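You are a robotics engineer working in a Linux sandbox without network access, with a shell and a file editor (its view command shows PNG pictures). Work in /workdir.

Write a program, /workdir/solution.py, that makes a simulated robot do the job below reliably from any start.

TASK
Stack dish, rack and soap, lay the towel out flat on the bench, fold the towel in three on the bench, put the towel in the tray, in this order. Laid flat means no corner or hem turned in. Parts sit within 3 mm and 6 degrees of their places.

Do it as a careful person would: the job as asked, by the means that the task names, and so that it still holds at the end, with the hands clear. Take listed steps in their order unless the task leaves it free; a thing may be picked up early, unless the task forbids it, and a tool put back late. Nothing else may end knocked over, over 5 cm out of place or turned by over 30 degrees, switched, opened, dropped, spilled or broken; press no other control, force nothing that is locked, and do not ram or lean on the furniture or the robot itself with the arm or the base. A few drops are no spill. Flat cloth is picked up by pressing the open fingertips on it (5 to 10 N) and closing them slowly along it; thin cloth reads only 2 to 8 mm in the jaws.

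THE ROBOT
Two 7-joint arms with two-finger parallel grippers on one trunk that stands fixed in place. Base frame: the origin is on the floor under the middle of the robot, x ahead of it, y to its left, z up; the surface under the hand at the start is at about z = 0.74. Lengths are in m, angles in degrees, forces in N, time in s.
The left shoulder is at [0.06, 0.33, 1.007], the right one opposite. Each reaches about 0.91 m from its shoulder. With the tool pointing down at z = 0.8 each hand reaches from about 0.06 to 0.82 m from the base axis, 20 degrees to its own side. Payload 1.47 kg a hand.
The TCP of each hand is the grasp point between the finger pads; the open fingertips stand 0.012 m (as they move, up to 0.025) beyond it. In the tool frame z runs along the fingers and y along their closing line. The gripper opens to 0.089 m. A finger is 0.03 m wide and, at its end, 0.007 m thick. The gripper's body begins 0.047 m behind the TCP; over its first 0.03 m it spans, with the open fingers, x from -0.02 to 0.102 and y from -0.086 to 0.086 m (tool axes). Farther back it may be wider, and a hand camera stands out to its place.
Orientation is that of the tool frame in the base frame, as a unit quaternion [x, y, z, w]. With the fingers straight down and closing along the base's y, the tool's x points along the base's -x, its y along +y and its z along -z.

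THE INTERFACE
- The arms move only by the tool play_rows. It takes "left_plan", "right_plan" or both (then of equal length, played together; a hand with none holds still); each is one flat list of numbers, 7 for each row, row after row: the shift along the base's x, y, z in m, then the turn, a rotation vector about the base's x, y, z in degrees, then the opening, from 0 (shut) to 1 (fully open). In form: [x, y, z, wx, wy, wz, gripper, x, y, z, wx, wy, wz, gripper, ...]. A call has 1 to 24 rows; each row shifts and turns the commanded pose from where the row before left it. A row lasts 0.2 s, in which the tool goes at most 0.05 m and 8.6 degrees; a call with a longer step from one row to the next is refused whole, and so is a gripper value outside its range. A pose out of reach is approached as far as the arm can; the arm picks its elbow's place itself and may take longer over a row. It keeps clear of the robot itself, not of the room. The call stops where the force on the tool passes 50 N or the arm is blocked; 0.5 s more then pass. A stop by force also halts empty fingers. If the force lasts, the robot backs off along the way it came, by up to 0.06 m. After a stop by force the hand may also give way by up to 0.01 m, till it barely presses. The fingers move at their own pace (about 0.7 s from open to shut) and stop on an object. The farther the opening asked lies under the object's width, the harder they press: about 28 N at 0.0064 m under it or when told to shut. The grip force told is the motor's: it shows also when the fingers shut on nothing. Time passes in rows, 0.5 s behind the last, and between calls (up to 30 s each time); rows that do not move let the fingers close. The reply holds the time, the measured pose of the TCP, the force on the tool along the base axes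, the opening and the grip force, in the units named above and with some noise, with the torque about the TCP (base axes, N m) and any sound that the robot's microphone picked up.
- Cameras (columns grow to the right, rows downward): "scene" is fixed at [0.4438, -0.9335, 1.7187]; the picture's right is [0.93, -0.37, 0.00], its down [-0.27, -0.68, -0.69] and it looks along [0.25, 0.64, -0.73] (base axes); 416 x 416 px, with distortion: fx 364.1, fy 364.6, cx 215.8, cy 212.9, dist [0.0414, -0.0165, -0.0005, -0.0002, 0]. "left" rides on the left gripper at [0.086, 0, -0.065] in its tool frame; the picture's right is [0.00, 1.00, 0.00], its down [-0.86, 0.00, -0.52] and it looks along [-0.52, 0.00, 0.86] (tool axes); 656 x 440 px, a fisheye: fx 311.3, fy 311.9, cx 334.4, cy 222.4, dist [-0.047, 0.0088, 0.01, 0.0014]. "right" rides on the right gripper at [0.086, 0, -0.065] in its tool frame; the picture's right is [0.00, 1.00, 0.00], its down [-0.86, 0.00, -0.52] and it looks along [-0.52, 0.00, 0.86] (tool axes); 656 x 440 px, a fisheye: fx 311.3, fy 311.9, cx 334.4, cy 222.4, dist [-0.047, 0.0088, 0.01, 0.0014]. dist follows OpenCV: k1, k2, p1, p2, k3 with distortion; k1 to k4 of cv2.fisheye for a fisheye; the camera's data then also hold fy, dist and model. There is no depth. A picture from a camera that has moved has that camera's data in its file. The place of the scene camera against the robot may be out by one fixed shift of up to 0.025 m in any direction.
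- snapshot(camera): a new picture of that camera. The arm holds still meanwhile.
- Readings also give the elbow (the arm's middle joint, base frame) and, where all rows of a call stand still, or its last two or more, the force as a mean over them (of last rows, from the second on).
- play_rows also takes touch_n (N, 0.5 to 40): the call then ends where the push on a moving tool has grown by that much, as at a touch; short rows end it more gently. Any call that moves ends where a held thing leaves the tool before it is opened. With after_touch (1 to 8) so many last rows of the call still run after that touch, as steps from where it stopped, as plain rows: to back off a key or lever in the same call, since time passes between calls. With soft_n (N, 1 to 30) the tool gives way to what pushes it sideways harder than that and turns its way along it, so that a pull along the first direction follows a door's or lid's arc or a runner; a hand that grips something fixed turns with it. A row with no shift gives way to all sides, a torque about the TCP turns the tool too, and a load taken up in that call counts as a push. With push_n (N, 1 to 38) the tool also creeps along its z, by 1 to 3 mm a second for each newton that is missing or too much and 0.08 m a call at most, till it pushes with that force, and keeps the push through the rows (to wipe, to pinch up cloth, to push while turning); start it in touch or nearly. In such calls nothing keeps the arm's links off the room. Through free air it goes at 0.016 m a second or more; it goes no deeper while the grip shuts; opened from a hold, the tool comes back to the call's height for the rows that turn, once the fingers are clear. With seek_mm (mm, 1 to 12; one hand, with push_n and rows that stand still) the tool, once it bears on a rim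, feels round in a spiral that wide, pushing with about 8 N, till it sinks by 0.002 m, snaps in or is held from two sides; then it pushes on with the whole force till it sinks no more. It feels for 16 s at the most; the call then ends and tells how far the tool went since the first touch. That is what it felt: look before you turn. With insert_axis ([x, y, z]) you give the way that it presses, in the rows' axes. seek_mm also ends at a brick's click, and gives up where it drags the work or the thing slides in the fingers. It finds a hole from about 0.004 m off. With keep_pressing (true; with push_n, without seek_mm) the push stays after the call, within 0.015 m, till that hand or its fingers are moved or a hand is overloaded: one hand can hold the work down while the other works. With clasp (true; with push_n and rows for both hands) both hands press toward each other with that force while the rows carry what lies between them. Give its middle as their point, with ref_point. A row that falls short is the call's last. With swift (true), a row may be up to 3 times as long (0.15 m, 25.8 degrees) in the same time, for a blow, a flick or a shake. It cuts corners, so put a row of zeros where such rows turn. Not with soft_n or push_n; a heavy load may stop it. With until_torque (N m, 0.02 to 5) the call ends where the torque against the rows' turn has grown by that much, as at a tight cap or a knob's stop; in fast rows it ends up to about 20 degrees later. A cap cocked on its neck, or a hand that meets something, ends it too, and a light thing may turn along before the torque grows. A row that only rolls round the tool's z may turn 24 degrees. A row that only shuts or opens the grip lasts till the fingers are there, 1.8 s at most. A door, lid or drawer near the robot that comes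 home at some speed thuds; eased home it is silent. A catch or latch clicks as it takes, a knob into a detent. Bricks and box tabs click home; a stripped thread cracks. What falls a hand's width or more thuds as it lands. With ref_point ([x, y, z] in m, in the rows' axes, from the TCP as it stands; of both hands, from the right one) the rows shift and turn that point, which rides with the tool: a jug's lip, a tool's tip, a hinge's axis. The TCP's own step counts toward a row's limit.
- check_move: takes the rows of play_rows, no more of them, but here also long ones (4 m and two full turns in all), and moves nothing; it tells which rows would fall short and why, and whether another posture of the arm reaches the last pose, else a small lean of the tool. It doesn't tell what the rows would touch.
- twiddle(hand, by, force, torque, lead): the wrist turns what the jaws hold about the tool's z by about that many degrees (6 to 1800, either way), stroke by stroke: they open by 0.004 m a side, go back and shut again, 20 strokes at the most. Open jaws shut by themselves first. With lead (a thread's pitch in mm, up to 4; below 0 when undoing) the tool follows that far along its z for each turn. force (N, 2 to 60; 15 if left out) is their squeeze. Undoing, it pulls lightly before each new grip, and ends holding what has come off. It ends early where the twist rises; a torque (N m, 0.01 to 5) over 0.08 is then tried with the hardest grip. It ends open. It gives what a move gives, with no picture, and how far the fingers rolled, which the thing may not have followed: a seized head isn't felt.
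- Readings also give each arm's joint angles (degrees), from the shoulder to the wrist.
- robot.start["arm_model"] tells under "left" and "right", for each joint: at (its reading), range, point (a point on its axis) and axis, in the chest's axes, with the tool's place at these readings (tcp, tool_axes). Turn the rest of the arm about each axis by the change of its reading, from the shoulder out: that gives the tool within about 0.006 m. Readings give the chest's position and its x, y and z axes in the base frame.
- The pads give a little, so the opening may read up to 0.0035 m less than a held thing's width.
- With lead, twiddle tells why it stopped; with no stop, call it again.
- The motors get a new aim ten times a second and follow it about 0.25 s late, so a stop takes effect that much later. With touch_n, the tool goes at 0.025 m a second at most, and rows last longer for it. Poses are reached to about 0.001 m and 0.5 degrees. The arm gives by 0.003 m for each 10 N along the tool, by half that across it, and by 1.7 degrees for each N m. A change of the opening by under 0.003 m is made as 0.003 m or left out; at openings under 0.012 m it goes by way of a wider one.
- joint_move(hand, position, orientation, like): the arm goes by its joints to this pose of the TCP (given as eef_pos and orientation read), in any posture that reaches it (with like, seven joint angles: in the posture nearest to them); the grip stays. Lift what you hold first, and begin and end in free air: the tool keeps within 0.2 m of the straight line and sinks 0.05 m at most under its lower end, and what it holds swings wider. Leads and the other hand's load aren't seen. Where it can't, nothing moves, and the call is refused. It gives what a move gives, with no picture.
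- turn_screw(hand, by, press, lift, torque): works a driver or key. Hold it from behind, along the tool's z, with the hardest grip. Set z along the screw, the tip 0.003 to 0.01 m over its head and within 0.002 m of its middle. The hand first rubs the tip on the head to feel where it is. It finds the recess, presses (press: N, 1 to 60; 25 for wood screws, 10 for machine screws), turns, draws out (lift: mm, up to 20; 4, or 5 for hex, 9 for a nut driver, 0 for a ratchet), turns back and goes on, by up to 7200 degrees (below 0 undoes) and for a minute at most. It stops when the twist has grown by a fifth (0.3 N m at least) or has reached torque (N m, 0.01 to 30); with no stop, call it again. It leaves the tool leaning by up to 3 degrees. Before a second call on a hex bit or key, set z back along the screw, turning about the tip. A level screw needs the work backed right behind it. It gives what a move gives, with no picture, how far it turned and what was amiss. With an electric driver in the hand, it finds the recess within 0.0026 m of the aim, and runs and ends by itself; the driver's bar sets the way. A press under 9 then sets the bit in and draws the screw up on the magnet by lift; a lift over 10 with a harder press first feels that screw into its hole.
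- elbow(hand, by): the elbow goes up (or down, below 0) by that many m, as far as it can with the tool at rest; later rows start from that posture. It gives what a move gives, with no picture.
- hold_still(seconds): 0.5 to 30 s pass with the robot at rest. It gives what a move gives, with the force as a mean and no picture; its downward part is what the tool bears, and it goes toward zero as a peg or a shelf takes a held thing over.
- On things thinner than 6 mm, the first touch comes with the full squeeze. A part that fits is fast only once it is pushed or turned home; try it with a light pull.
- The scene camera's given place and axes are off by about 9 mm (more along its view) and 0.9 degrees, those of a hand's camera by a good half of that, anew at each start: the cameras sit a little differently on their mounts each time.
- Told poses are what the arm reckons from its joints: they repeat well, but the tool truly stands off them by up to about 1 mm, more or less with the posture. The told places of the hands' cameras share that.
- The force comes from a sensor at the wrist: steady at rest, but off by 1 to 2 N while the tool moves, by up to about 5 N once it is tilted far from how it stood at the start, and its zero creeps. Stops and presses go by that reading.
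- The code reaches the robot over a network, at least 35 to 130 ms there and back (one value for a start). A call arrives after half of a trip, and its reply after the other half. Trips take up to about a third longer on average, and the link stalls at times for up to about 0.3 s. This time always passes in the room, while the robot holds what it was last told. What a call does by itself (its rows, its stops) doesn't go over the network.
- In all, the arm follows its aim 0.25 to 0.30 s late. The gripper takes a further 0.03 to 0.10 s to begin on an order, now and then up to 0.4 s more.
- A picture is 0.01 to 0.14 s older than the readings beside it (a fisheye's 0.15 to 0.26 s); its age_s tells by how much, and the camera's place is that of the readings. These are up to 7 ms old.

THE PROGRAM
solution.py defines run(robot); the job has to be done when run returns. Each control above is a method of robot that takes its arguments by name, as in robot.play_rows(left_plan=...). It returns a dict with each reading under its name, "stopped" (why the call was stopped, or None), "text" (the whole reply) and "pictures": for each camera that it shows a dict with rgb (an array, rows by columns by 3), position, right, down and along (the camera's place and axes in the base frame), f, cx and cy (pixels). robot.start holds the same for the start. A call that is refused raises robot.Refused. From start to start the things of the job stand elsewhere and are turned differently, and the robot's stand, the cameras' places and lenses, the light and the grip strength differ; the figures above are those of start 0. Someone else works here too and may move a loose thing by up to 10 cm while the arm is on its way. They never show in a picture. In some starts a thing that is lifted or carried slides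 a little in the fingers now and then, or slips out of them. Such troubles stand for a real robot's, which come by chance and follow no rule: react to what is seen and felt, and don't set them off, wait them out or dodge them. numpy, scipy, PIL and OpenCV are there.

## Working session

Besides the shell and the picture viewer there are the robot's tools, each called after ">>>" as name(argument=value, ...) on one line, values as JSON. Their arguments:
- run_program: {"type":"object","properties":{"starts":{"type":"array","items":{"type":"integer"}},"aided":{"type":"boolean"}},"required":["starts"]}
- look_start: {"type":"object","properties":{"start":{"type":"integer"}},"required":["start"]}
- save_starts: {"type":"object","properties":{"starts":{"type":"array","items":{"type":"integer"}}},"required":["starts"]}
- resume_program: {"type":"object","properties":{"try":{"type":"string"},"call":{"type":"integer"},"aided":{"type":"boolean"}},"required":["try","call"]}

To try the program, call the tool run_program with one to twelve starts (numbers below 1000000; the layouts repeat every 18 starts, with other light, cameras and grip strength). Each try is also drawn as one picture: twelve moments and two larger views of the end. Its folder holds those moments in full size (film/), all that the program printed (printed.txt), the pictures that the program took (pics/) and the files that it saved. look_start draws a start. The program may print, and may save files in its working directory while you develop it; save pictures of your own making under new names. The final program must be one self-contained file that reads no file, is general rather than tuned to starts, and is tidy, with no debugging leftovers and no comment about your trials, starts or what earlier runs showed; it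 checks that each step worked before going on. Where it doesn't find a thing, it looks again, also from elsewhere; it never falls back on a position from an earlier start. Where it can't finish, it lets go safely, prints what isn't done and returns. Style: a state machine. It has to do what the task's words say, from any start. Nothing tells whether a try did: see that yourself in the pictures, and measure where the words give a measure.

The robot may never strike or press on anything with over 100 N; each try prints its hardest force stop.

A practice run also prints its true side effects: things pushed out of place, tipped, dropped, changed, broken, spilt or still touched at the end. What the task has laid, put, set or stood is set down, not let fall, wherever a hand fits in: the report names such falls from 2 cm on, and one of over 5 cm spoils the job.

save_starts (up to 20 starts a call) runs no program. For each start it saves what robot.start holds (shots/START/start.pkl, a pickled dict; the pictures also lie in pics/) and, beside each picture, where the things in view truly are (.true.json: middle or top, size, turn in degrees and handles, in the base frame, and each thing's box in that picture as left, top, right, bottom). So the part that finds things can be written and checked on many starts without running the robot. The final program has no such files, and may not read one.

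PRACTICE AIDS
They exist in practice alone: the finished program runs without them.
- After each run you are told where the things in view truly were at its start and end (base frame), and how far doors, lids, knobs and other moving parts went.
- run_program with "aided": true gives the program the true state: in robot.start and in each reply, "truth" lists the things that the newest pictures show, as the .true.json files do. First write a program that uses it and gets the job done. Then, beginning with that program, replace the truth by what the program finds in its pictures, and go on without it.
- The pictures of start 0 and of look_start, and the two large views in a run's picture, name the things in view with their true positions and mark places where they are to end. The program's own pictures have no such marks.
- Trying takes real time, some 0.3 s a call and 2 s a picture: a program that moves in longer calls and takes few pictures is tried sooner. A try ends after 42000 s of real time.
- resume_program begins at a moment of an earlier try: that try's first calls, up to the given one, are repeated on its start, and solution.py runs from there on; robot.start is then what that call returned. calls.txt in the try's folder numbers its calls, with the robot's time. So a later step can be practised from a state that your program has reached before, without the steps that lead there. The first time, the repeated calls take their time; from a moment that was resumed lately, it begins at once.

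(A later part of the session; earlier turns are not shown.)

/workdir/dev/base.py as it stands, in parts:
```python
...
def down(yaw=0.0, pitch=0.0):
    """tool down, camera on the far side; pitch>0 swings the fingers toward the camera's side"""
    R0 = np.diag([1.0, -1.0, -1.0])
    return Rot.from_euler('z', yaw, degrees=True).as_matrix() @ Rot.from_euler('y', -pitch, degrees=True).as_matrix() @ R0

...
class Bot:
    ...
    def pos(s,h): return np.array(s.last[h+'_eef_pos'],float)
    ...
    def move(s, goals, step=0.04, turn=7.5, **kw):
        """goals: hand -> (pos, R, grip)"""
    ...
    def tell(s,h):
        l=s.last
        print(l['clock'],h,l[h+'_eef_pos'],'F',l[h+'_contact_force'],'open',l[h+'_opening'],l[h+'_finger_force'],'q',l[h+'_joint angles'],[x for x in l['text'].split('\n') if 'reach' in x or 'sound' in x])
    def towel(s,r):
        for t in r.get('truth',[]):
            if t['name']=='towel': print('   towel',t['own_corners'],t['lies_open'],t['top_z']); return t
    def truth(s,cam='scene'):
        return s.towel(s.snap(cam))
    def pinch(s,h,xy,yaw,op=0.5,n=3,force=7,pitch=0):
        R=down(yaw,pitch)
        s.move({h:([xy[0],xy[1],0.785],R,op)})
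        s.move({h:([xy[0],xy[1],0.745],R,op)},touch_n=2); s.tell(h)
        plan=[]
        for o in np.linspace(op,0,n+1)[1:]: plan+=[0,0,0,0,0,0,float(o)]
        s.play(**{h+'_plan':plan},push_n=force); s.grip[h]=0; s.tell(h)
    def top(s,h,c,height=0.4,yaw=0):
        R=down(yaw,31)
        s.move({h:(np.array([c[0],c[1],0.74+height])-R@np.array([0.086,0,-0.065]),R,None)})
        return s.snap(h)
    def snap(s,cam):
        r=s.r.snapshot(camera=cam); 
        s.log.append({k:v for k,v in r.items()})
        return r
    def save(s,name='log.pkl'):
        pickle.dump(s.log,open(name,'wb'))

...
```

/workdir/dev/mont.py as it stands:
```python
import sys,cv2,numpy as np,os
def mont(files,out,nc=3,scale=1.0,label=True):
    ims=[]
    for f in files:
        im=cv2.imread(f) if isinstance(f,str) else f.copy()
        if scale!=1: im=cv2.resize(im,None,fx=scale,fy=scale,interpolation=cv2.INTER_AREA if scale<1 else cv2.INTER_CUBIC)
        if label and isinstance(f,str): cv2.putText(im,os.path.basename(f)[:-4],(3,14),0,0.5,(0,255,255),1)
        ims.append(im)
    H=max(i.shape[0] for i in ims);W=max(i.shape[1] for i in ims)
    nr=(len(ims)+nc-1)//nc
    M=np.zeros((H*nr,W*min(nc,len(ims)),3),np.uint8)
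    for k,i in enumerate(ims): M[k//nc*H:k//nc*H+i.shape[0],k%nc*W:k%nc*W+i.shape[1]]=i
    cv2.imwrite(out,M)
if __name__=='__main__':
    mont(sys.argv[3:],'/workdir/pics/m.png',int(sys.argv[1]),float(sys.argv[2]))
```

View /workdir/pics/m.png

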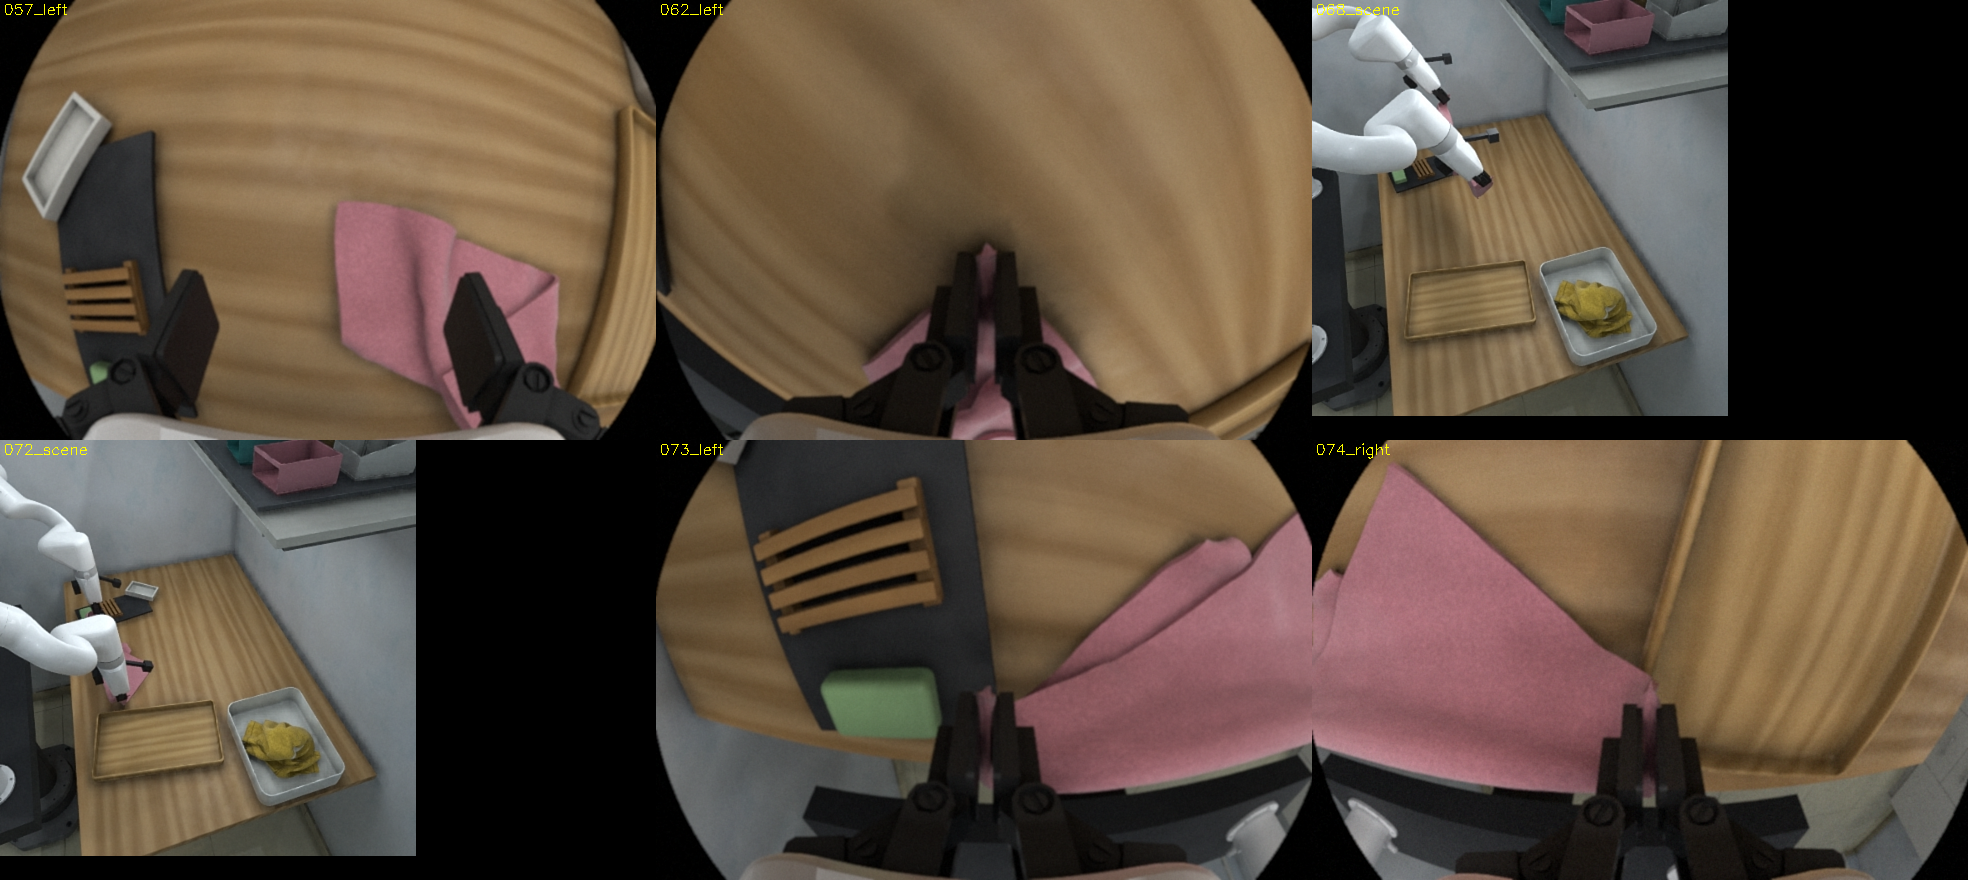

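```bash
cd /workdir; cat dev/base.py > solution.py; cat >> solution.py <<'EOF'
def run(robot):
    b=Bot(robot); t0=time.time()
    b.move({'left':([0.43,0.17,0.775],down(20,0),0),'right':([0.43,-0.22,0.81],down(-20,0),0)})
    b.move({'left':(None,None,0.5)})
    b.move({'left':([0.43,0.17,0.9],None,1)})
    t=b.towel(b.top('left',[0.52,0.0],0.3))
    C=np.array(t['own_corners']); k=C[1]; 
    d=sum((C[j]-k)[:2]/np.linalg.norm((C[j]-k)[:2]) for j in (0,2)); d/=np.linalg.norm(d)
    yaw=np.degrees(np.arctan2(-d[1],-d[0])); print(yaw)
    b.pinch('left',k[:2]+0.028*d,yaw,0.45,2); b.snap('left')
    b.move({'left':([0.48,0.08,1.0],down(30,0),0),'right':([0.45,-0.14,1.0],down(-30,0),0)}); 
    b.move({'left':([0.33,0.11,1.22],down(45,0),0),'right':([0.33,-0.11,1.22],down(-45,0),0)}); b.tell('left'); b.tell('right')
    for i in range(8):
        b.move({'left':(b.pos('left')+[0,0.007,0],None,0),'right':(b.pos('right')-[0,0.007,0],None,0)}); b.tell('left'); b.tell('right')
        if abs(b.last['left_contact_force'][1]-b.last['right_contact_force'][1])>3: break
    b.truth('scene'); print(time.time()-t0)
    b.last=robot.hold_still(seconds=0.5)
    yl=b.pos('left')[1]; yr=b.pos('right')[1]
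    T=Rot.from_euler('y',-15,degrees=True).as_matrix()
    b.move({'left':([0.36,yl,1.12],None,0),'right':([0.36,yr,1.12],None,0)},step=0.03)
    b.move({'left':([0.66,yl,0.83],T@down(45,0),0),'right':([0.66,yr,0.83],T@down(-45,0),0)},step=0.03)
    b.move({'left':([0.735,yl,0.775],None,0),'right':([0.735,yr,0.775],None,0)},step=0.02); b.tell('left'); b.tell('right')
    b.truth('scene'); 
    b.move({'left':(None,None,0.5),'right':(None,None,0.5)})
    b.move({'left':([0.70,yl,0.85],None,1),'right':([0.70,yr,0.85],None,1)})
    b.move({'right':([0.45,-0.3,1.05],down(),1)})
    b.towel(b.top('left',[0.54,0.0],0.42)); print(time.time()-t0)
    b.last=robot.hold_still(seconds=0.5)
    b.save()
EOF
```

```text
(no output)
```

>>> resume_program(try="005_start0", call=58, aided=true)

```text
start 0: the program ran to its end; ended at 151 s after 31 calls; force stops 0; side effects: none; picture: runs/006_start0/film.png
truly, at the start (base frame, m): white soap dish middle [0.648, 0.344, 0.762], turned 146.0 degrees; slatted soap rack middle [0.499, 0.274, 0.762], turned -81.0 degrees; green soap middle [0.407, 0.263, 0.765], turned -87.0 degrees; towel middle [0.526, 0.056, 0.764], its own corners [[0.499, -0.046, 0.743], [0.585, 0.03, 0.743], [0.617, 0.137, 0.743], [0.449, 0.002, 0.772]], 21% lying open; bench top [0.699, -0.065, 0.74], turned -94.0 degrees; tray inside top [0.519, -0.361, 0.745], turned -104.0 degrees; small black work board middle [0.511, 0.275, 0.746], turned -83.0 degrees; tray middle [0.519, -0.361, 0.754], turned -104.0 degrees
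truly, at the end (base frame, m): white soap dish middle [0.676, 0.35, 0.759], turned 130.0 degrees; slatted soap rack middle [0.501, 0.28, 0.762], turned -84.0 degrees; green soap middle [0.408, 0.274, 0.765], turned -90.0 degrees; towel middle [0.524, -0.142, 0.751], its own corners [[0.739, -0.216, 0.743], [0.551, -0.224, 0.743], [0.284, -0.112, 0.742], [0.512, -0.147, 0.745]], 41% lying open; bench top [0.699, -0.065, 0.74], turned -94.0 degrees; tray inside top [0.519, -0.361, 0.745], turned -104.0 degrees; tray middle [0.519, -0.361, 0.754], turned -104.0 degrees; small black work board middle [0.512, 0.281, 0.746], turned -86.0 degrees
q [-97.1, 22.5, 149.6, 92.5, -11.7, 107.1, 96.2] []
126.3 right [0.3299, -0.1168, 1.2197] F [-0.2, 0.3, -0.7] open 0.0043 27.7 q [2.9, -20.5, 24.8, 92.5, 8.8, 106.5, 73.9] []
127.1 left [0.3299, 0.1243, 1.2197] F [0.2, -0.3, -0.1] open 0.0 0.3 q [-97.2, 23.5, 149.5, 93.1, -12.2, 107.4, 95.9] []
127.1 right [0.3298, -0.1237, 1.2192] F [-0.2, 0.0, -0.7] open 0.0043 28.2 q [2.8, -21.4, 23.9, 93.3, 8.8, 106.6, 72.8] []
128.0 left [0.3297, 0.1308, 1.2196] F [0.0, -0.4, -0.2] open 0.0 1.0 q [-99.2, 24.1, 150.6, 93.7, -12.1, 107.5, 95.0] []
128.0 right [0.3296, -0.1307, 1.2197] F [0.3, 0.2, -0.8] open 0.0043 27.9 q [2.6, -22.0, 23.1, 93.8, 8.8, 106.8, 71.8] []
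128.8 left [0.33, 0.1386, 1.2197] F [0.1, -0.2, 0.2] open 0.0 0.8 q [-99.3, 25.2, 150.5, 94.3, -12.7, 107.8, 94.8] []
128.8 right [0.3297, -0.1376, 1.2193] F [-0.1, 0.1, -0.8] open 0.0043 27.5 q [2.5, -22.6, 22.2, 94.4, 8.7, 106.8, 70.8] []
129.6 left [0.3297, 0.1454, 1.2196] F [0.2, -0.3, 0.0] open 0.0 0.5 q [-99.4, 26.2, 150.5, 94.9, -13.2, 108.1, 94.7] []
129.6 right [0.3301, -0.1444, 1.2189] F [-0.1, 0.1, -0.6] open 0.0043 27.8 q [2.4, -23.2, 21.4, 95.1, 8.6, 106.9, 69.8] []
130.4 left [0.3303, 0.1523, 1.2199] F [0.1, -0.3, 0.1] open 0.0 0.9 q [-99.5, 27.1, 150.3, 95.3, -13.7, 108.4, 94.4] []
130.4 right [0.3296, -0.1516, 1.2203] F [0.1, 0.4, -0.5] open 0.0043 28.0 q [2.3, -23.8, 20.5, 95.5, 8.5, 107.1, 68.8] []
131.3 left [0.3296, 0.1596, 1.2198] F [0.3, -0.3, 0.1] open 0.0 0.2 q [-99.7, 28.2, 150.4, 95.9, -14.3, 108.8, 94.2] []
131.3 right [0.3299, -0.1587, 1.2197] F [0.0, 0.0, -0.9] open 0.0043 28.2 q [2.1, -24.4, 19.7, 96.1, 8.3, 107.2, 67.7] []
132.1 left [0.3294, 0.1663, 1.2194] F [0.1, -0.4, 0.0] open 0.0 0.6 q [-99.8, 29.1, 150.3, 96.4, -14.7, 109.1, 94.0] []
132.1 right [0.3304, -0.1662, 1.219] F [-0.1, 0.3, -0.6] open 0.0043 28.0 q [2.0, -25.0, 18.8, 96.8, 8.1, 107.2, 66.7] []
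   towel [[0.347, -0.184, 1.199], [0.307, -0.213, 0.931], [0.278, -0.088, 0.748], [0.393, -0.148, 0.878]] 0.1 1.207
168.12415385246277
141.4 left [0.7342, 0.168, 0.7749] F [0.0, -0.2, 0.0] open 0.0 1.0 q [-138.1, -55.4, 142.6, 82.3, 39.6, 40.3, 38.4] []
141.4 right [0.7348, -0.1654, 0.7761] F [-0.5, 0.0, 2.3] open 0.0043 27.8 q [4.8, 48.4, 12.3, 83.9, -21.4, 35.0, 72.9] []
   towel [[0.757, -0.183, 0.761], [0.551, -0.224, 0.743], [0.284, -0.112, 0.742], [0.513, -0.147, 0.745]] 0.4 0.773
   towel [[0.739, -0.216, 0.743], [0.551, -0.224, 0.743], [0.284, -0.112, 0.742], [0.512, -0.147, 0.745]] 0.41 0.775
250.10328602790833
```

```bash
cd /workdir; ls runs; head -9 runs/006_start0/printed.txt | cut -c1-220; tail -31 runs/006_start0/calls.txt | tr '\n' ';'; python3 dev/mont.py 3 1 $(ls runs/006_start0/pics/*.png | tail -n 5)
```

```text
002_start0
003_start0
004_start0
005_start0
006_start0
   towel [[0.454, -0.228, 0.79], [0.584, -0.069, 0.75], [0.341, 0.229, 0.767], [0.51, 0.039, 0.743]] 0.55 0.798
-0.037364267990789006
STOP stopped in row 2 (left hand): the force on the tool changed by as much as was asked; the commanded pose now lies on the row's line, as far along as the tool got
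113.1 left [0.5559, -0.0688, 0.7684] F [0.3, 0.1, 1.3] open 0.04 0.4 q [-120.5, -49.9, 151.8, 82.8, 26.7, 53.8, 24.2] []
119.6 left [0.557, -0.0696, 0.7678] F [-0.5, 0.2, 6.9] open 0.0 4.0 q [-120.6, -50.2, 151.7, 82.4, 26.9, 54.0, 24.0] []
124.7 left [0.3298, 0.1096, 1.22] F [0.3, -0.3, 0.2] open 0.0 1.3 q [-97.0, 21.6, 149.7, 91.9, -11.2, 106.7, 96.4] []
124.7 right [0.3305, -0.1105, 1.2191] F [-0.2, -0.1, -0.8] open 0.0043 28.1 q [3.0, -20.0, 25.6, 92.0, 8.8, 106.3, 74.7] []
126.3 left [0.3292, 0.1169, 1.2198] F [0.3, -0.3, 0.0] open 0.0 0.8 q [-97.1, 22.5, 149.6, 92.5, -11.7, 107.1, 96.2] []
126.3 right [0.3299, -0.1168, 1.2197] F [-0.2, 0.3, -0.7] open 0.0043 27.7 q [2.9, -20.5, 24.8, 92.5, 8.8, 106.5, 73.9] []
59 104.6 s play_rows;60 105.8 s play_rows;61 107.3 s play_rows;62 109.7 s play_rows;63 109.8 s snapshot;64 111.4 s play_rows;65 113.1 s play_rows;66 119.6 s play_rows;67 119.7 s snapshot;68 122.7 s play_rows;69 124.7 s play_rows;70 126.3 s play_rows;71 127.1 s play_rows;72 128.0 s play_rows;73 128.8 s play_rows;74 129.6 s play_rows;75 130.4 s play_rows;76 131.3 s play_rows;77 132.1 s play_rows;78 132.2 s snapshot;79 133.3 s hold_still;80 134.8 s play_rows;81 139.0 s play_rows;82 141.4 s play_rows;83 141.5 s snapshot;84 142.8 s play_rows;85 144.7 s play_rows;86 147.3 s play_rows;87 149.7 s play_rows;88 149.9 s snapshot;89 151.0 s hold_still;
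```

View /workdir/pics/m.png

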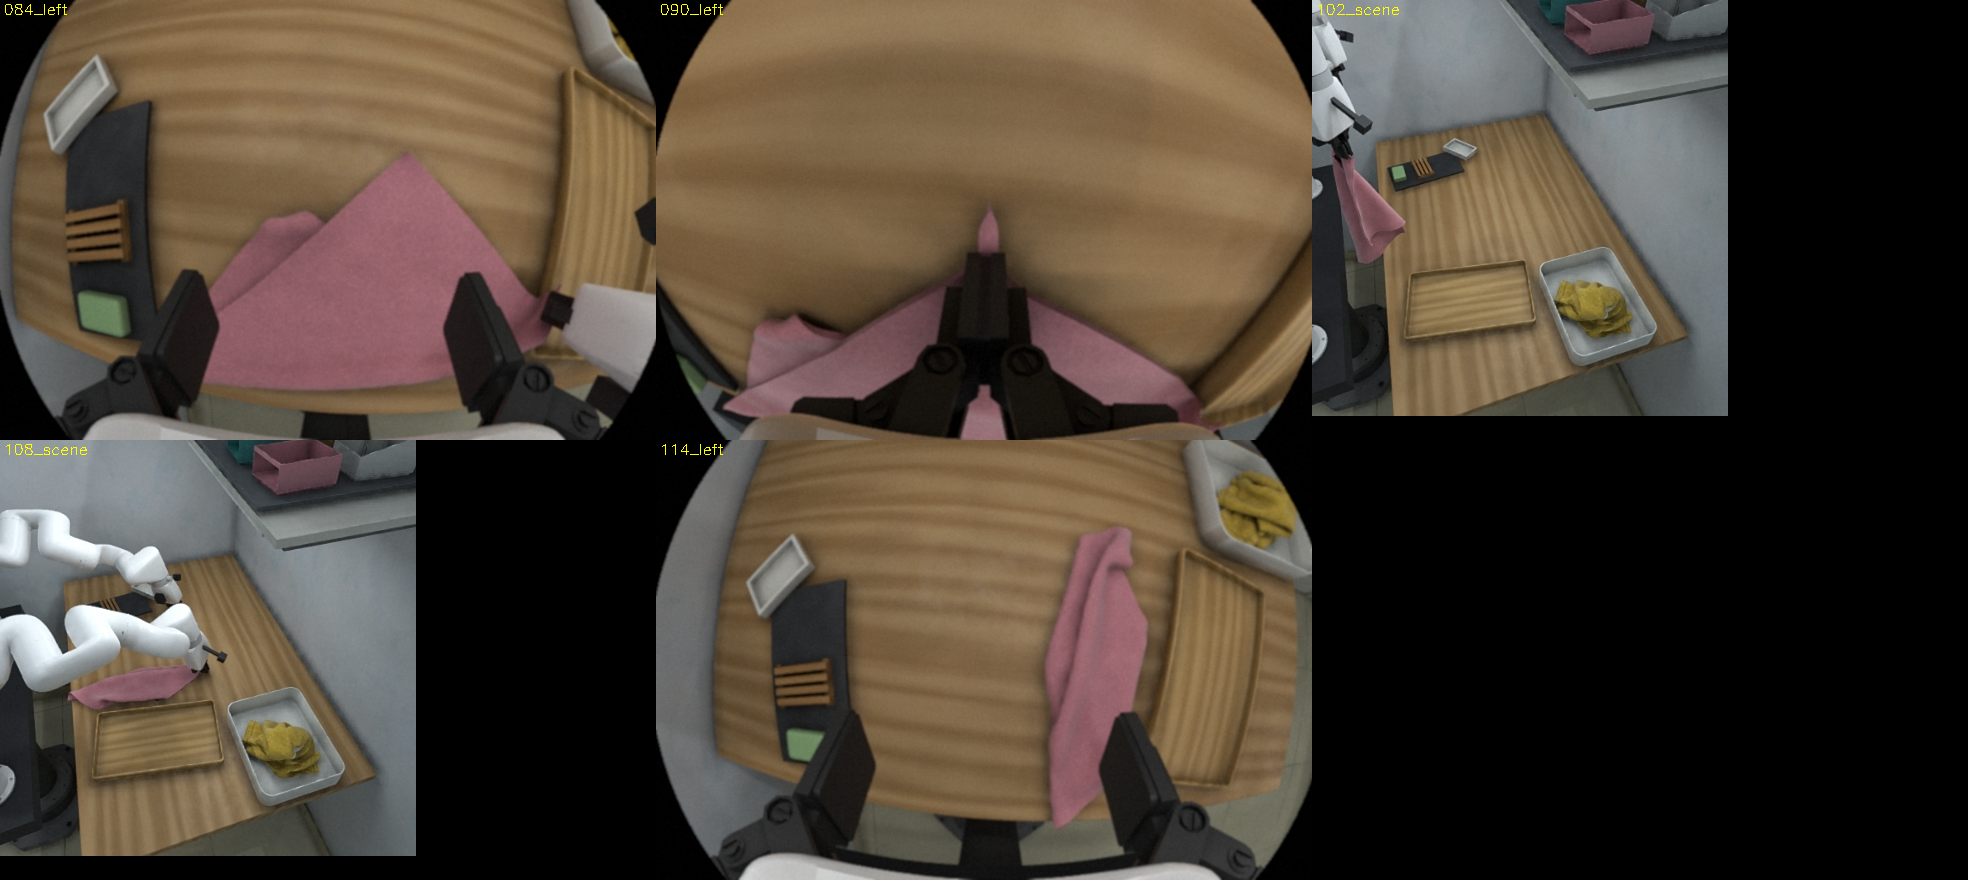

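```bash
mkdir -p /workdir/src && cd /workdir
cat > src/a_motion.py <<'EOF'
import itertools

import cv2
import numpy as np
from scipy import ndimage, optimize
from scipy.spatial.transform import Rotation

HANDS = ("left", "right")
SIDE = {"left": 1.0, "right": -1.0}
FULL_OPENING = 0.0888
CAMERA_IN_TOOL = np.array([0.086, 0.0, -0.065])


class Trouble(Exception):
    """A step did not work out."""


def unit(v):
    v = np.asarray(v, float)
    return v / max(np.linalg.norm(v), 1e-12)


def heading(deg):
    return np.array([np.cos(np.radians(deg)), np.sin(np.radians(deg))])


def bearing(v):
    return float(np.degrees(np.arctan2(v[1], v[0])))


def wrap(deg, period=360.0):
    return (deg + period / 2) % period - period / 2


def across(v):
    return np.array([-v[1], v[0]])


def at(xy, z):
    return np.array([xy[0], xy[1], z], float)


def turn_z(deg):
    return Rotation.from_euler("z", deg, degrees=True).as_matrix()


class Pose:
    """A TCP pose: place, yaw of the tool's x (not wrapped), and the fingers' lean from straight down.

    The lean is a level vector that points where the fingers do and is as long as the angle in degrees.
    """

    def __init__(self, p, yaw=0.0, lean=(0.0, 0.0)):
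        self.p = np.array(p, float)
        self.yaw = float(yaw)
        self.lean = np.array(lean, float)

    @property
    def axes(self):
        tilt = Rotation.from_rotvec([self.lean[1], -self.lean[0], 0.0], degrees=True).as_matrix()
        return tilt @ turn_z(self.yaw) @ np.diag([1.0, -1.0, -1.0])

    @staticmethod
    def from_axes(p, axes, near_yaw):
        z = axes[:, 2]
        lean = unit(z[:2]) * np.degrees(np.arctan2(np.hypot(z[0], z[1]), -z[2]))
        upright = Rotation.from_rotvec([-lean[1], lean[0], 0.0], degrees=True).as_matrix() @ axes
        return Pose(p, near_yaw + wrap(bearing(upright[:, 0]) - near_yaw), lean)

    def shifted(self, dx=0.0, dy=0.0, dz=0.0):
        return Pose(self.p + [dx, dy, dz], self.yaw, self.lean)

    def moved_to(self, p):
        return Pose(p, self.yaw, self.lean)

    def toward(self, other, s):
        return Pose(self.p + s * (other.p - self.p), self.yaw + s * (other.yaw - self.yaw),
                    self.lean + s * (other.lean - self.lean))


class Arm:
    """The kinematics of one arm."""

    EASY = np.array([0.0, 0.0, 0.0, 90.0, 0.0, 90.0, 0.0])
    SPAN = 0.632

    def __init__(self, model, chest, chest_axes):
        axes = np.array(chest_axes, float).T
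        self.zero = np.array(model["at"], float)
        self.limits = np.array(model["range"], float)
        self.points = np.array(model["point"]) @ axes.T + chest
        self.spins = np.array([unit(a) for a in np.array(model["axis"]) @ axes.T])
        self.tcp = axes @ np.array(model["tcp"]) + chest
        self.tool = axes @ np.array(model["tool_axes"]).T
        self.shoulder = self.points[0]

    def forward(self, q):
        turns = Rotation.from_rotvec(self.spins * np.radians(q - self.zero)[:, None]).as_matrix()
        rot, shift, points, spins = np.eye(3), np.zeros(3), [], []
        for point, spin, turn in zip(self.points, self.spins, turns):
            points.append(rot @ point + shift)
            spins.append(rot @ spin)
            shift = shift + rot @ (point - turn @ point)
            rot = rot @ turn
        return rot @ self.tcp + shift, rot @ self.tool, np.array(points), np.array(spins)

    def easy_posture(self, pose):
        """Joint angles that reach the pose with the elbow up."""
        q = np.array([20.0, 10.0, 10.0, 110.0, 0.0, 60.0, 20.0])
        for step in range(50):
            tcp, tool, points, spins = self.forward(q)
            error = np.r_[pose.p - tcp, 0.3 * Rotation.from_matrix(pose.axes @ tool.T).as_rotvec()]
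            jac = np.vstack([np.cross(spins, tcp - points).T, 0.3 * spins.T])
            inverse = jac.T @ np.linalg.inv(jac @ jac.T + 1e-4 * np.eye(6))
            dq = inverse @ error
            if step < 40:
                pull = np.radians(self.EASY - q) * [1, 0, 1, 0, 1, 0, 0]
                dq += 0.5 * (np.eye(7) - inverse @ jac) @ pull
            q += np.degrees(dq * min(1.0, 0.3 / max(np.abs(dq).max(), 1e-9)))
        q[6] = wrap(q[6])
        return q

    def azimuth(self, p):
        return bearing(np.asarray(p)[:2] - self.shoulder[:2])

    def slack(self, pose):
        """How much farther the arm could stretch at this pose."""
        z = pose.axes[:, 2]
        to_flange = pose.p - 0.247 * z - self.shoulder
        along = to_flange @ z
        return self.SPAN - np.hypot(along, np.linalg.norm(to_flange - along * z) - 0.076)

    def reaching(self, p, yaw, way=None, most=50.0):
        """The pose at p that leans no more than the reach asks; outward, or in the plane of `way`."""
        out = heading(self.azimuth(p))
        if way is not None:
            out = np.asarray(way) * np.sign(np.dot(way, out))
        for angle in np.arange(0.0, most + 0.1, 2.5):
            pose = Pose(p, yaw, out * angle)
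            if self.slack(pose) >= 0:
                break
        return pose


class Rig:
    """Moves the two arms along poses and keeps the newest readings."""

    def __init__(self, robot):
        self.robot = robot
        self.now = start = robot.start
        self.arm = {h: Arm(start["arm_model"][h], np.array(start["chest position"]), start["chest axes"])
                    for h in HANDS}
        self.grip = {h: 0.0 if start[h + "_finger_force"] > 5 else min(1.0, self.opening(h) / FULL_OPENING)
                     for h in HANDS}

    def opening(self, hand):
        return self.now[hand + "_opening"]

    def force(self, hand):
        return np.array(self.now.get(hand + "_mean force") or self.now[hand + "_contact_force"], float)

    def joints(self, hand):
        return np.array(self.now[hand + "_joint angles"], float)

    def pose(self, hand):
        p = np.array(self.now[hand + "_eef_pos"], float)
        axes = Rotation.from_quat(self.now[hand + "_orientation"]).as_matrix()
        return Pose.from_axes(p, axes, self.arm[hand].azimuth(p) + SIDE[hand] * self.joints(hand)[6])

    def easy_yaw(self, hand, p, yaw, period=180.0, bias=0.0):
        """Of the yaws that do the same job, the one that turns the wrist least."""
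        rest = self.arm[hand].azimuth(p) + bias
        return rest + wrap(yaw - rest, period)

    def play(self, rows, **options):
        """Plays rows given per hand, in as many calls as they need; tells why they were stopped."""
        count = len(next(iter(rows.values())))
        calls = -(-count // 24)
        for part in np.array_split(np.arange(count), calls):
            plans = {h + "_plan": [float(v) for v in np.asarray(r)[part].ravel()] for h, r in rows.items()}
            self.now = self.robot.play_rows(**plans, **options)
            for hand, r in rows.items():
                self.grip[hand] = float(r[part[-1]][6])
            if self.now["stopped"]:
                return self.now["stopped"]
        return None

    def follow(self, paths, step=0.04, turn=8.0, grips=None, gentle=False, **options):
        """Moves the hands in step through their lists of poses; `gentle` starts and ends slowly."""
        paths = {h: [self.pose(h)] + (list(p) if isinstance(p, list) else [p]) for h, p in paths.items()}
        legs = np.max([[max(np.linalg.norm(b.p - a.p) / step,
                            (abs(b.yaw - a.yaw) + np.linalg.norm(b.lean - a.lean)) / turn, 1e-6)
                        for a, b in zip(path, path[1:])] for path in paths.values()], axis=0)
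        marks = np.r_[0.0, np.cumsum(legs)]
        pace = np.ones(int(np.ceil(marks[-1])))
        if gentle:
            pace = np.r_[0.25, 0.5, 0.75, pace[3:], 0.75, 0.5, 0.25]
        times = np.r_[0.0, np.cumsum(pace)] * marks[-1] / pace.sum()
        rows = {}
        for hand, path in paths.items():
            grip = (grips or {}).get(hand, self.grip[hand])
            poses = []
            for t in times:
                leg = min(np.searchsorted(marks, t, side="right") - 1, len(legs) - 1)
                poses.append(path[leg].toward(path[leg + 1], (t - marks[leg]) / legs[leg]))
            rows[hand] = [np.r_[b.p - a.p, Rotation.from_matrix(b.axes @ a.axes.T).as_rotvec(degrees=True), grip]
                          for a, b in zip(poses, poses[1:])]
        return self.play(rows, **options)

    def set_grip(self, grips, rows=1, **options):
        return self.play({h: [np.r_[np.zeros(6), self.grip[h] + (g - self.grip[h]) * (k + 1) / rows]
                              for k in range(rows)] for h, g in grips.items()}, **options)

    def wait(self, seconds):
        self.now = self.robot.hold_still(seconds=seconds)

    def take_posture(self, hand, pose):
        """Goes to the pose by the joints, into the elbow-up posture."""
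        self.now = self.robot.joint_move(
            hand=hand, position=[float(v) for v in pose.p],
            orientation=[float(v) for v in Rotation.from_matrix(pose.axes).as_quat()],
            like=[float(v) for v in self.arm[hand].easy_posture(pose)])
EOF
cat > dev/x_common.py <<'EOF'

import time, pickle
T0=time.time()
np.set_printoptions(precision=4,suppress=True,linewidth=170)
def tell(g,*hands,tag=''):
    l=g.now
    for h in hands:
        print(tag,l['clock'],h,l[h+'_eef_pos'],'F',l[h+'_contact_force'],'open',l[h+'_opening'],l[h+'_finger_force'],'q',[int(v) for v in l[h+'_joint angles']],[x for x in l['text'].split('\n') if 'reach' in x or 'sound' in x or 'stopped' in x and 'as was asked' not in x],int(time.time()-T0))
def tw(r,show=True):
    for t in r.get('truth',[]):
        if t['name']=='towel':
            if show: print('   towel',t['own_corners'],t['lies_open'],t['top_z'])
            return t
def above(g,h,c,height=0.4,yaw=0):
    P=Pose([0,0,0],yaw,heading(yaw)*31)
    P.p=at(c,0.74+height)-P.axes@CAMERA_IN_TOOL
    return P
def xpinch(g,poses,op,force=7,n=3,z=0.778):
    g.follow({h:P.moved_to(at(P.p,z)) for h,P in poses.items()},grips={h:op for h in poses})
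    rows={h:[np.r_[np.zeros(6),op]]*4+[np.r_[np.zeros(6),o] for o in np.linspace(op,0,n+1)[1:]] for h in poses}
    g.play(rows,push_n=force); tell(g,*poses,tag='pinch')
EOF
cat > dev/mk.sh <<'EOF'
#!/bin/bash
# usage: mk.sh experiment.py  -> solution.py
cd /workdir; cat src/[a-y]_*.py dev/x_common.py $1 > solution.py; python3 -c "import ast;ast.parse(open('solution.py').read())"
EOF
chmod +x dev/mk.sh
cat > dev/e1.py <<'EOF'
def run(robot):
    g=Rig(robot)
    k=np.array([0.584,-0.069]); d=np.array([-1.0,0.0])
    for inset,op,yaw in ((0.035,0.85,0),(0.045,1.0,0),(0.025,0.8,90)):
        P=Pose(at(k+inset*d,0.82),yaw)
        g.follow({'left':P},grips={'left':op})
        xpinch(g,{'left':P},op,z=0.768)
        robot.snapshot(camera='left')
        g.follow({'left':P.moved_to(at(P.p,0.80))}); tell(g,'left')
        t=tw(robot.snapshot(camera='left'))
        if g.opening('left')>0.002: break
        k=np.array(t['own_corners'][1][:2])
    g.follow({'left':[Pose([0.50,0.03,1.0],30),Pose([0.33,0.07,1.20],45)],'right':[Pose([0.45,-0.14,1.0],-30),Pose([0.33,-0.13,1.20],-45)]},gentle=True); tell(g,*HANDS)
    for i in range(5):
        g.follow({h:g.pose(h).shifted(dy=SIDE[h]*0.008) for h in HANDS}); tell(g,*HANDS)
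        if abs(g.force('left')[1]-g.force('right')[1])>2.5: break
    tw(robot.snapshot(camera='scene'))
    y={h:g.pose(h).p[1] for h in HANDS}
    g.follow({h:[Pose([0.35,y[h],1.12],45*SIDE[h]),Pose([0.68,y[h],0.82],45*SIDE[h],(10,0)),Pose([0.725,y[h],0.772],45*SIDE[h],(10,0))] for h in HANDS},step=0.03,gentle=True); tell(g,*HANDS)
    g.set_grip({h:0.5 for h in HANDS})
    g.follow({h:g.pose(h).shifted(dz=0.08) for h in HANDS},grips={h:1 for h in HANDS})
    g.follow({'right':Pose([0.45,-0.3,1.05]),'left':above(g,'left',[0.54,0],0.42)})
    tw(robot.snapshot(camera='left'))
    g.wait(0.5); tell(g,*HANDS)
EOF
dev/mk.sh dev/e1.py
```

```text
(no output)
```

>>> resume_program(try="006_start0", call=62, aided=true)

```text
start 0: the program ran to its end; ended at 136 s after 16 calls; force stops 0; side effects: none; picture: runs/007_start0/film.png
truly, at the start (base frame, m): white soap dish middle [0.648, 0.344, 0.762], turned 146.0 degrees; slatted soap rack middle [0.499, 0.274, 0.762], turned -81.0 degrees; green soap middle [0.407, 0.263, 0.765], turned -87.0 degrees; towel middle [0.526, 0.056, 0.764], its own corners [[0.499, -0.046, 0.743], [0.585, 0.03, 0.743], [0.617, 0.137, 0.743], [0.449, 0.002, 0.772]], 21% lying open; bench top [0.699, -0.065, 0.74], turned -94.0 degrees; tray inside top [0.519, -0.361, 0.745], turned -104.0 degrees; small black work board middle [0.511, 0.275, 0.746], turned -83.0 degrees; tray middle [0.519, -0.361, 0.754], turned -104.0 degrees
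truly, at the end (base frame, m): white soap dish middle [0.676, 0.35, 0.759], turned 130.0 degrees; slatted soap rack middle [0.501, 0.28, 0.762], turned -84.0 degrees; green soap middle [0.408, 0.274, 0.765], turned -90.0 degrees; towel middle [0.566, -0.023, 0.743], its own corners [[0.759, -0.165, 0.744], [0.753, 0.114, 0.763], [0.385, 0.135, 0.743], [0.37, -0.163, 0.744]], 95% lying open; bench top [0.699, -0.065, 0.74], turned -94.0 degrees; tray inside top [0.519, -0.361, 0.745], turned -104.0 degrees; tray middle [0.519, -0.361, 0.754], turned -104.0 degrees; small black work board middle [0.512, 0.281, 0.746], turned -86.0 degrees
pinch 117.1 left [0.5509, -0.0695, 0.7674] F [-0.3, 0.4, 6.9] open 0.0065 16.8 q [-120, -49, 152, 83, 26, 53, 24] [] 63
 118.2 left [0.5471, -0.0686, 0.7948] F [0.2, -0.2, 0.3] open 0.0059 16.2 q [-118, -46, 150, 84, 25, 55, 24] [] 71
   towel [[0.454, -0.228, 0.79], [0.56, -0.068, 0.807], [0.381, 0.226, 0.765], [0.511, 0.039, 0.743]] 0.52 0.807
 122.2 left [0.3302, 0.0703, 1.1994] F [0.4, -0.3, -0.5] open 0.0049 28.2 q [-92, 18, 146, 93, -9, 102, 98] [] 91
 122.2 right [0.3296, -0.1301, 1.2003] F [0.3, 0.0, -0.3] open 0.0043 27.5 q [2, -24, 22, 99, 9, 103, 70] [] 91
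 123.0 left [0.3304, 0.0775, 1.1995] F [0.0, -0.3, -0.4] open 0.0049 27.8 q [-94, 19, 148, 93, -9, 102, 98] [] 96
 123.0 right [0.3303, -0.1385, 1.1999] F [-0.1, 0.6, -0.3] open 0.0043 27.8 q [2, -25, 21, 99, 9, 103, 69] [] 96
 123.8 left [0.3297, 0.085, 1.1992] F [0.2, -3.7, -0.3] open 0.0049 27.5 q [-94, 20, 148, 94, -10, 102, 98] [] 101
 123.8 right [0.3293, -0.1449, 1.2001] F [-0.1, 3.4, -0.6] open 0.0043 28.1 q [2, -25, 20, 100, 9, 103, 68] [] 101
   towel [[0.346, -0.162, 1.18], [0.337, 0.094, 1.212], [0.366, 0.106, 0.828], [0.3, -0.157, 0.855]] 0.14 1.212
 129.2 left [0.7249, 0.0845, 0.7735] F [0.2, -2.6, 0.2] open 0.0049 28.4 q [-137, -60, 145, 68, 32, 51, 51] [] 130
 129.2 right [0.7254, -0.1452, 0.7734] F [-0.5, 2.4, 0.9] open 0.0043 28.0 q [5, 51, 14, 77, -20, 44, 72] [] 130
   towel [[0.759, -0.165, 0.744], [0.753, 0.114, 0.763], [0.385, 0.135, 0.743], [0.37, -0.163, 0.744]] 0.95 0.763
 136.2 left [0.5001, 0.0011, 1.0595] F [0.1, -0.3, 0.0] open 0.0888 0.1 q [-81, 5, 126, 113, -33, 50, 61] [] 143
 136.2 right [0.45, -0.2996, 1.05] F [-0.2, 0.1, -0.3] open 0.0888 0.1 q [-17, -18, 18, 120, 6, 76, -1] [] 143
```

```bash
cd /workdir; tail -16 runs/007_start0/calls.txt | tr '\n' ';'; python3 dev/mont.py 2 1 $(ls runs/007_start0/pics/*.png | tail -n 4)
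```

```text
63 111.1 s play_rows;64 112.9 s play_rows;65 117.1 s play_rows;66 117.2 s snapshot;67 118.2 s play_rows;68 118.3 s snapshot;69 122.2 s play_rows;70 123.0 s play_rows;71 123.8 s play_rows;72 123.9 s snapshot;73 129.2 s play_rows;74 130.4 s play_rows;75 132.2 s play_rows;76 134.9 s play_rows;77 135.1 s snapshot;78 136.2 s hold_still;
```

View /workdir/pics/m.png

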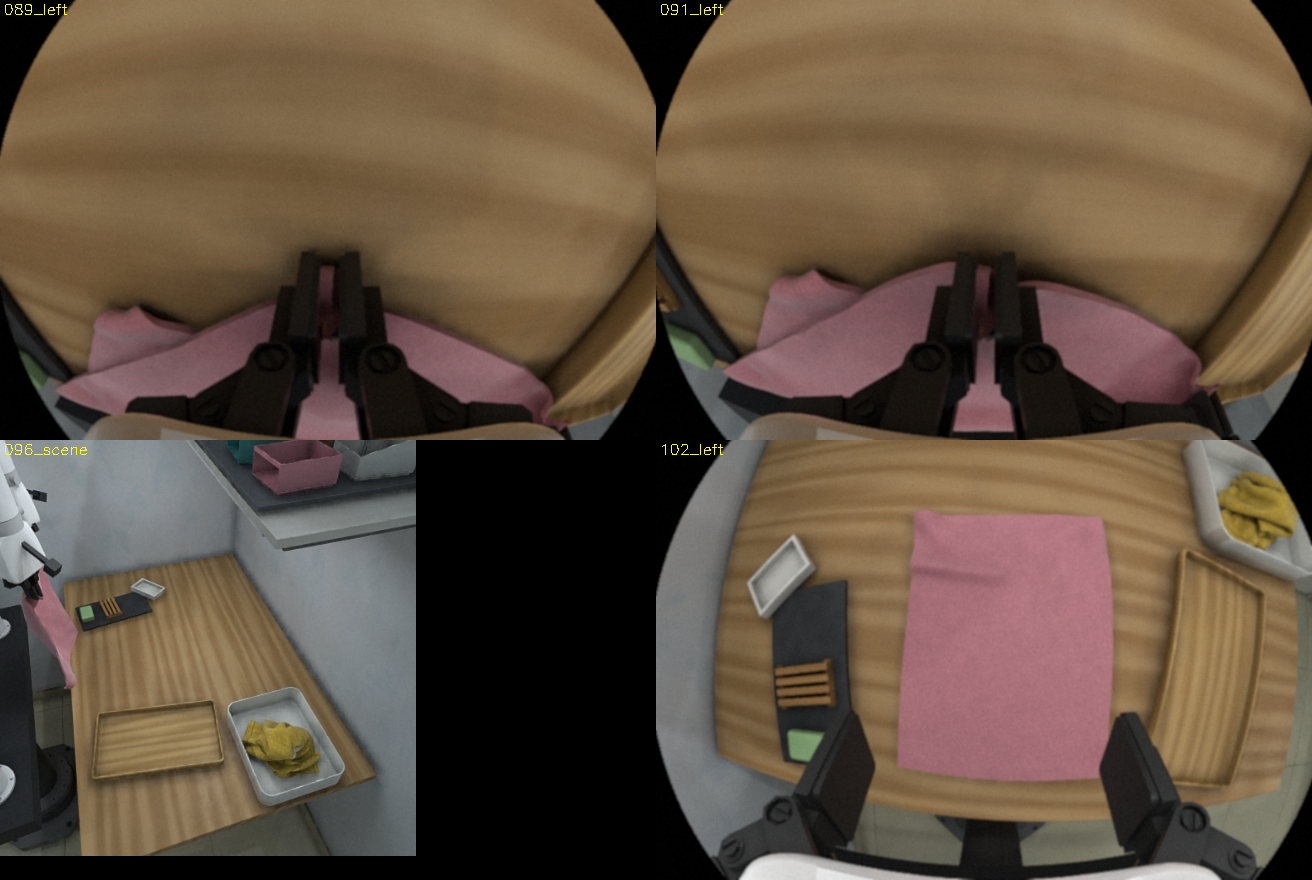

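```bash
cd /workdir
cat >> dev/x_common.py <<'EOF'
def ypinch(g,spec,op,force=7,n=8,z=0.766):
    """spec: hand -> (final centre xy, yaw, drift xy while closing)"""
    P={h:g.arm[h].reaching(at(np.array(c)-d,0.80),yaw,heading(yaw)) for h,(c,yaw,d) in spec.items()}
    g.follow({h:[p.shifted(dz=0.03),p.moved_to(at(p.p,z))] for h,p in P.items()},grips={h:op/FULL_OPENING for h in P})
    o=op/FULL_OPENING
    rows={h:[np.r_[np.zeros(6),o]]*3+[np.r_[spec[h][2]/n,np.zeros(4),v] for v in np.linspace(o,0,n+1)[1:]]+[np.zeros(7)] for h in P}
    g.play(rows,push_n=force); tell(g,*P,tag='pinch')
def corners(robot,cam='left'):
    return np.array(tw(robot.snapshot(camera=cam))['own_corners'])
EOF
cat > dev/e2.py <<'EOF'
def fold(g,robot,spec,travel,op,zend):
    ypinch(g,spec,op)
    for h in HANDS: robot.snapshot(camera=h)
    r=np.linalg.norm(travel)/2; u=unit(travel)
    paths={}
    for h in HANDS:
        p=g.pose(h); c=p.p[:2]
        paths[h]=[Pose(at(c+u*r*s,0.768+zz),p.yaw,p.lean*(1-s/2)) for s,zz in ((0.1,0.025),(0.55,0.07),(1.0,0.085))]
    g.follow(paths,step=0.025); tell(g,*HANDS); tw(robot.snapshot(camera='left'))
    for h in HANDS:
        c=paths[h][-1].p[:2]-u*r
        paths[h]=[Pose(at(c+u*r*s,0.768+zz),paths[h][-1].yaw) for s,zz in ((1.5,0.07),(1.9,0.03),(2.0,zend))]
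    g.follow(paths,step=0.025); tell(g,*HANDS); tw(robot.snapshot(camera='left'))
    g.set_grip({h:0.35 for h in HANDS})
    g.follow({h:g.pose(h).shifted(dz=0.06) for h in HANDS},step=0.02)
    g.follow({'right':Pose([0.5,-0.3,0.95]),'left':above(g,'left',[0.58,-0.02],0.33)},grips={h:1 for h in HANDS})
    return corners(robot)
def run(robot):
    g=Rig(robot)
    C=np.array([[0.759, -0.165, 0.744], [0.753, 0.114, 0.763], [0.385, 0.135, 0.743], [0.37, -0.163, 0.744]])[:,:2]
    v=unit(C[2]-C[3]); u=-across(v); yaw=bearing(u)
    op=0.05
    spec={'left':(C[2]+0.02*u-0.045*v,yaw,-v*op/2),'right':(C[3]+0.02*u+0.045*v,yaw,v*op/2)}
    C=fold(g,robot,spec,u*0.215,op,0.010)[:,:2]
    spec={'left':(C[1]-0.045*u-0.02*v,yaw+90,-u*op/2),'right':(C[0]-0.045*u+0.02*v,yaw-90,-u*op/2)}
    C=fold(g,robot,spec,-u*0.19,op,0.018)
    g.wait(0.5); tell(g,*HANDS)
EOF
dev/mk.sh dev/e2.py
```

```text
(no output)
```

>>> resume_program(try="007_start0", call=78, aided=true)

```text
start 0: the program ran to its end; ended at 172 s after 25 calls; force stops 0; side effects: none; picture: runs/008_start0/film.png
truly, at the start (base frame, m): white soap dish middle [0.648, 0.344, 0.762], turned 146.0 degrees; slatted soap rack middle [0.499, 0.274, 0.762], turned -81.0 degrees; green soap middle [0.407, 0.263, 0.765], turned -87.0 degrees; towel middle [0.526, 0.056, 0.764], its own corners [[0.499, -0.046, 0.743], [0.585, 0.03, 0.743], [0.617, 0.137, 0.743], [0.449, 0.002, 0.772]], 21% lying open; bench top [0.699, -0.065, 0.74], turned -94.0 degrees; tray inside top [0.519, -0.361, 0.745], turned -104.0 degrees; small black work board middle [0.511, 0.275, 0.746], turned -83.0 degrees; tray middle [0.519, -0.361, 0.754], turned -104.0 degrees
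truly, at the end (base frame, m): white soap dish middle [0.676, 0.35, 0.759], turned 130.0 degrees; slatted soap rack middle [0.501, 0.28, 0.762], turned -84.0 degrees; green soap middle [0.408, 0.274, 0.765], turned -90.0 degrees; towel middle [0.572, -0.021, 0.756], its own corners [[0.498, -0.158, 0.743], [0.509, 0.133, 0.743], [0.571, 0.116, 0.764], [0.566, -0.163, 0.759]], 30% lying open; bench top [0.699, -0.065, 0.74], turned -94.0 degrees; tray inside top [0.519, -0.361, 0.745], turned -104.0 degrees; tray middle [0.519, -0.361, 0.754], turned -104.0 degrees; small black work board middle [0.512, 0.281, 0.746], turned -86.0 degrees; yellow t-shirt middle [0.839, -0.526, 0.778], its own corners (two of the hem, then the upper outer ends) [[0.922, -0.524, 0.745], [0.85, -0.531, 0.745], [0.802, -0.421, 0.745], [0.892, -0.604, 0.745]], the middle of its top edge [0.756, -0.496, 0.747], 20% lying open; white washing tub middle [0.843, -0.516, 0.775], turned 86.0 degrees
pinch 142.4 left [0.4036, 0.0894, 0.7681] F [0.5, 1.8, 6.2] open 0.0059 8.2 q [-91, -20, 128, 138, 31, 32, 9] [] 197
pinch 142.4 right [0.3945, -0.1216, 0.7678] F [0.3, -2.3, 6.9] open 0.0076 10.8 q [-5, 11, 35, 144, -14, 26, 45] [] 197
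 145.2 left [0.5093, 0.0822, 0.8517] F [0.1, -0.3, -0.2] open 0.0065 8.7 q [-101, -26, 125, 115, 27, 51, 6] [] 218
 145.2 right [0.4999, -0.125, 0.8499] F [0.0, 0.2, -0.5] open 0.0076 11.1 q [-8, 14, 34, 122, -11, 46, 36] [] 218
   towel [[0.755, -0.171, 0.744], [0.76, 0.116, 0.758], [0.489, 0.085, 0.828], [0.482, -0.126, 0.831]] 0.67 0.846
 147.3 left [0.6183, 0.0794, 0.7783] F [-0.1, -0.8, 1.1] open 0.0065 8.9 q [-123, -49, 137, 89, 38, 56, 0] [] 231
 147.3 right [0.6084, -0.1324, 0.7785] F [0.2, 0.3, 0.3] open 0.0076 11.3 q [-2, 38, 25, 99, -21, 46, 36] [] 231
   towel [[0.756, -0.171, 0.744], [0.76, 0.116, 0.758], [0.598, 0.082, 0.754], [0.591, -0.134, 0.76]] 0.54 0.772
   towel [[0.756, -0.171, 0.744], [0.763, 0.119, 0.745], [0.61, 0.111, 0.752], [0.595, -0.17, 0.76]] 0.56 0.768
pinch 159.8 left [0.7195, 0.1005, 0.7697] F [2.6, -0.7, 7.1] open 0.0076 7.4 q [-141, -67, 133, 60, 61, 71, 77] [] 270
pinch 159.8 right [0.7156, -0.1486, 0.7677] F [1.8, 0.1, 6.0] open 0.0073 7.5 q [7, 56, 13, 65, -13, 58, 114] [] 270
 162.6 left [0.6223, 0.1046, 0.8478] F [0.3, -0.3, -0.2] open 0.0065 4.7 q [-118, -48, 121, 90, 51, 68, 77] [] 286
 162.6 right [0.6181, -0.1442, 0.8476] F [0.2, 0.2, 0.2] open 0.0059 5.6 q [5, 30, 15, 96, -10, 54, 117] [] 286
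   towel [[0.619, -0.165, 0.824], [0.625, 0.124, 0.833], [0.593, 0.113, 0.773], [0.594, -0.169, 0.758]] 0.29 0.847
 164.4 left [0.5297, 0.1097, 0.7862] F [0.4, -0.7, 0.3] open 0.0065 5.1 q [-98, -46, 117, 113, 51, 54, 78] [] 296
 164.4 right [0.5262, -0.1386, 0.7867] F [-0.1, 0.0, 0.2] open 0.0059 5.6 q [6, 22, 15, 120, -9, 37, 121] [] 296
   towel [[0.527, -0.159, 0.762], [0.533, 0.131, 0.774], [0.567, 0.116, 0.763], [0.566, -0.163, 0.758]] 0.23 0.787
   towel [[0.498, -0.158, 0.743], [0.509, 0.133, 0.743], [0.571, 0.116, 0.764], [0.566, -0.163, 0.759]] 0.3 0.782
 172.0 left [0.5401, -0.0206, 0.9692] F [0.4, -0.2, -0.1] open 0.0888 0.0 q [-70, -31, 103, 114, 18, 33, 29] [] 315
 172.0 right [0.501, -0.3005, 0.9497] F [-0.3, 0.6, 0.0] open 0.0888 0.1 q [-9, -4, 12, 124, 1, 59, 2] [] 315
```

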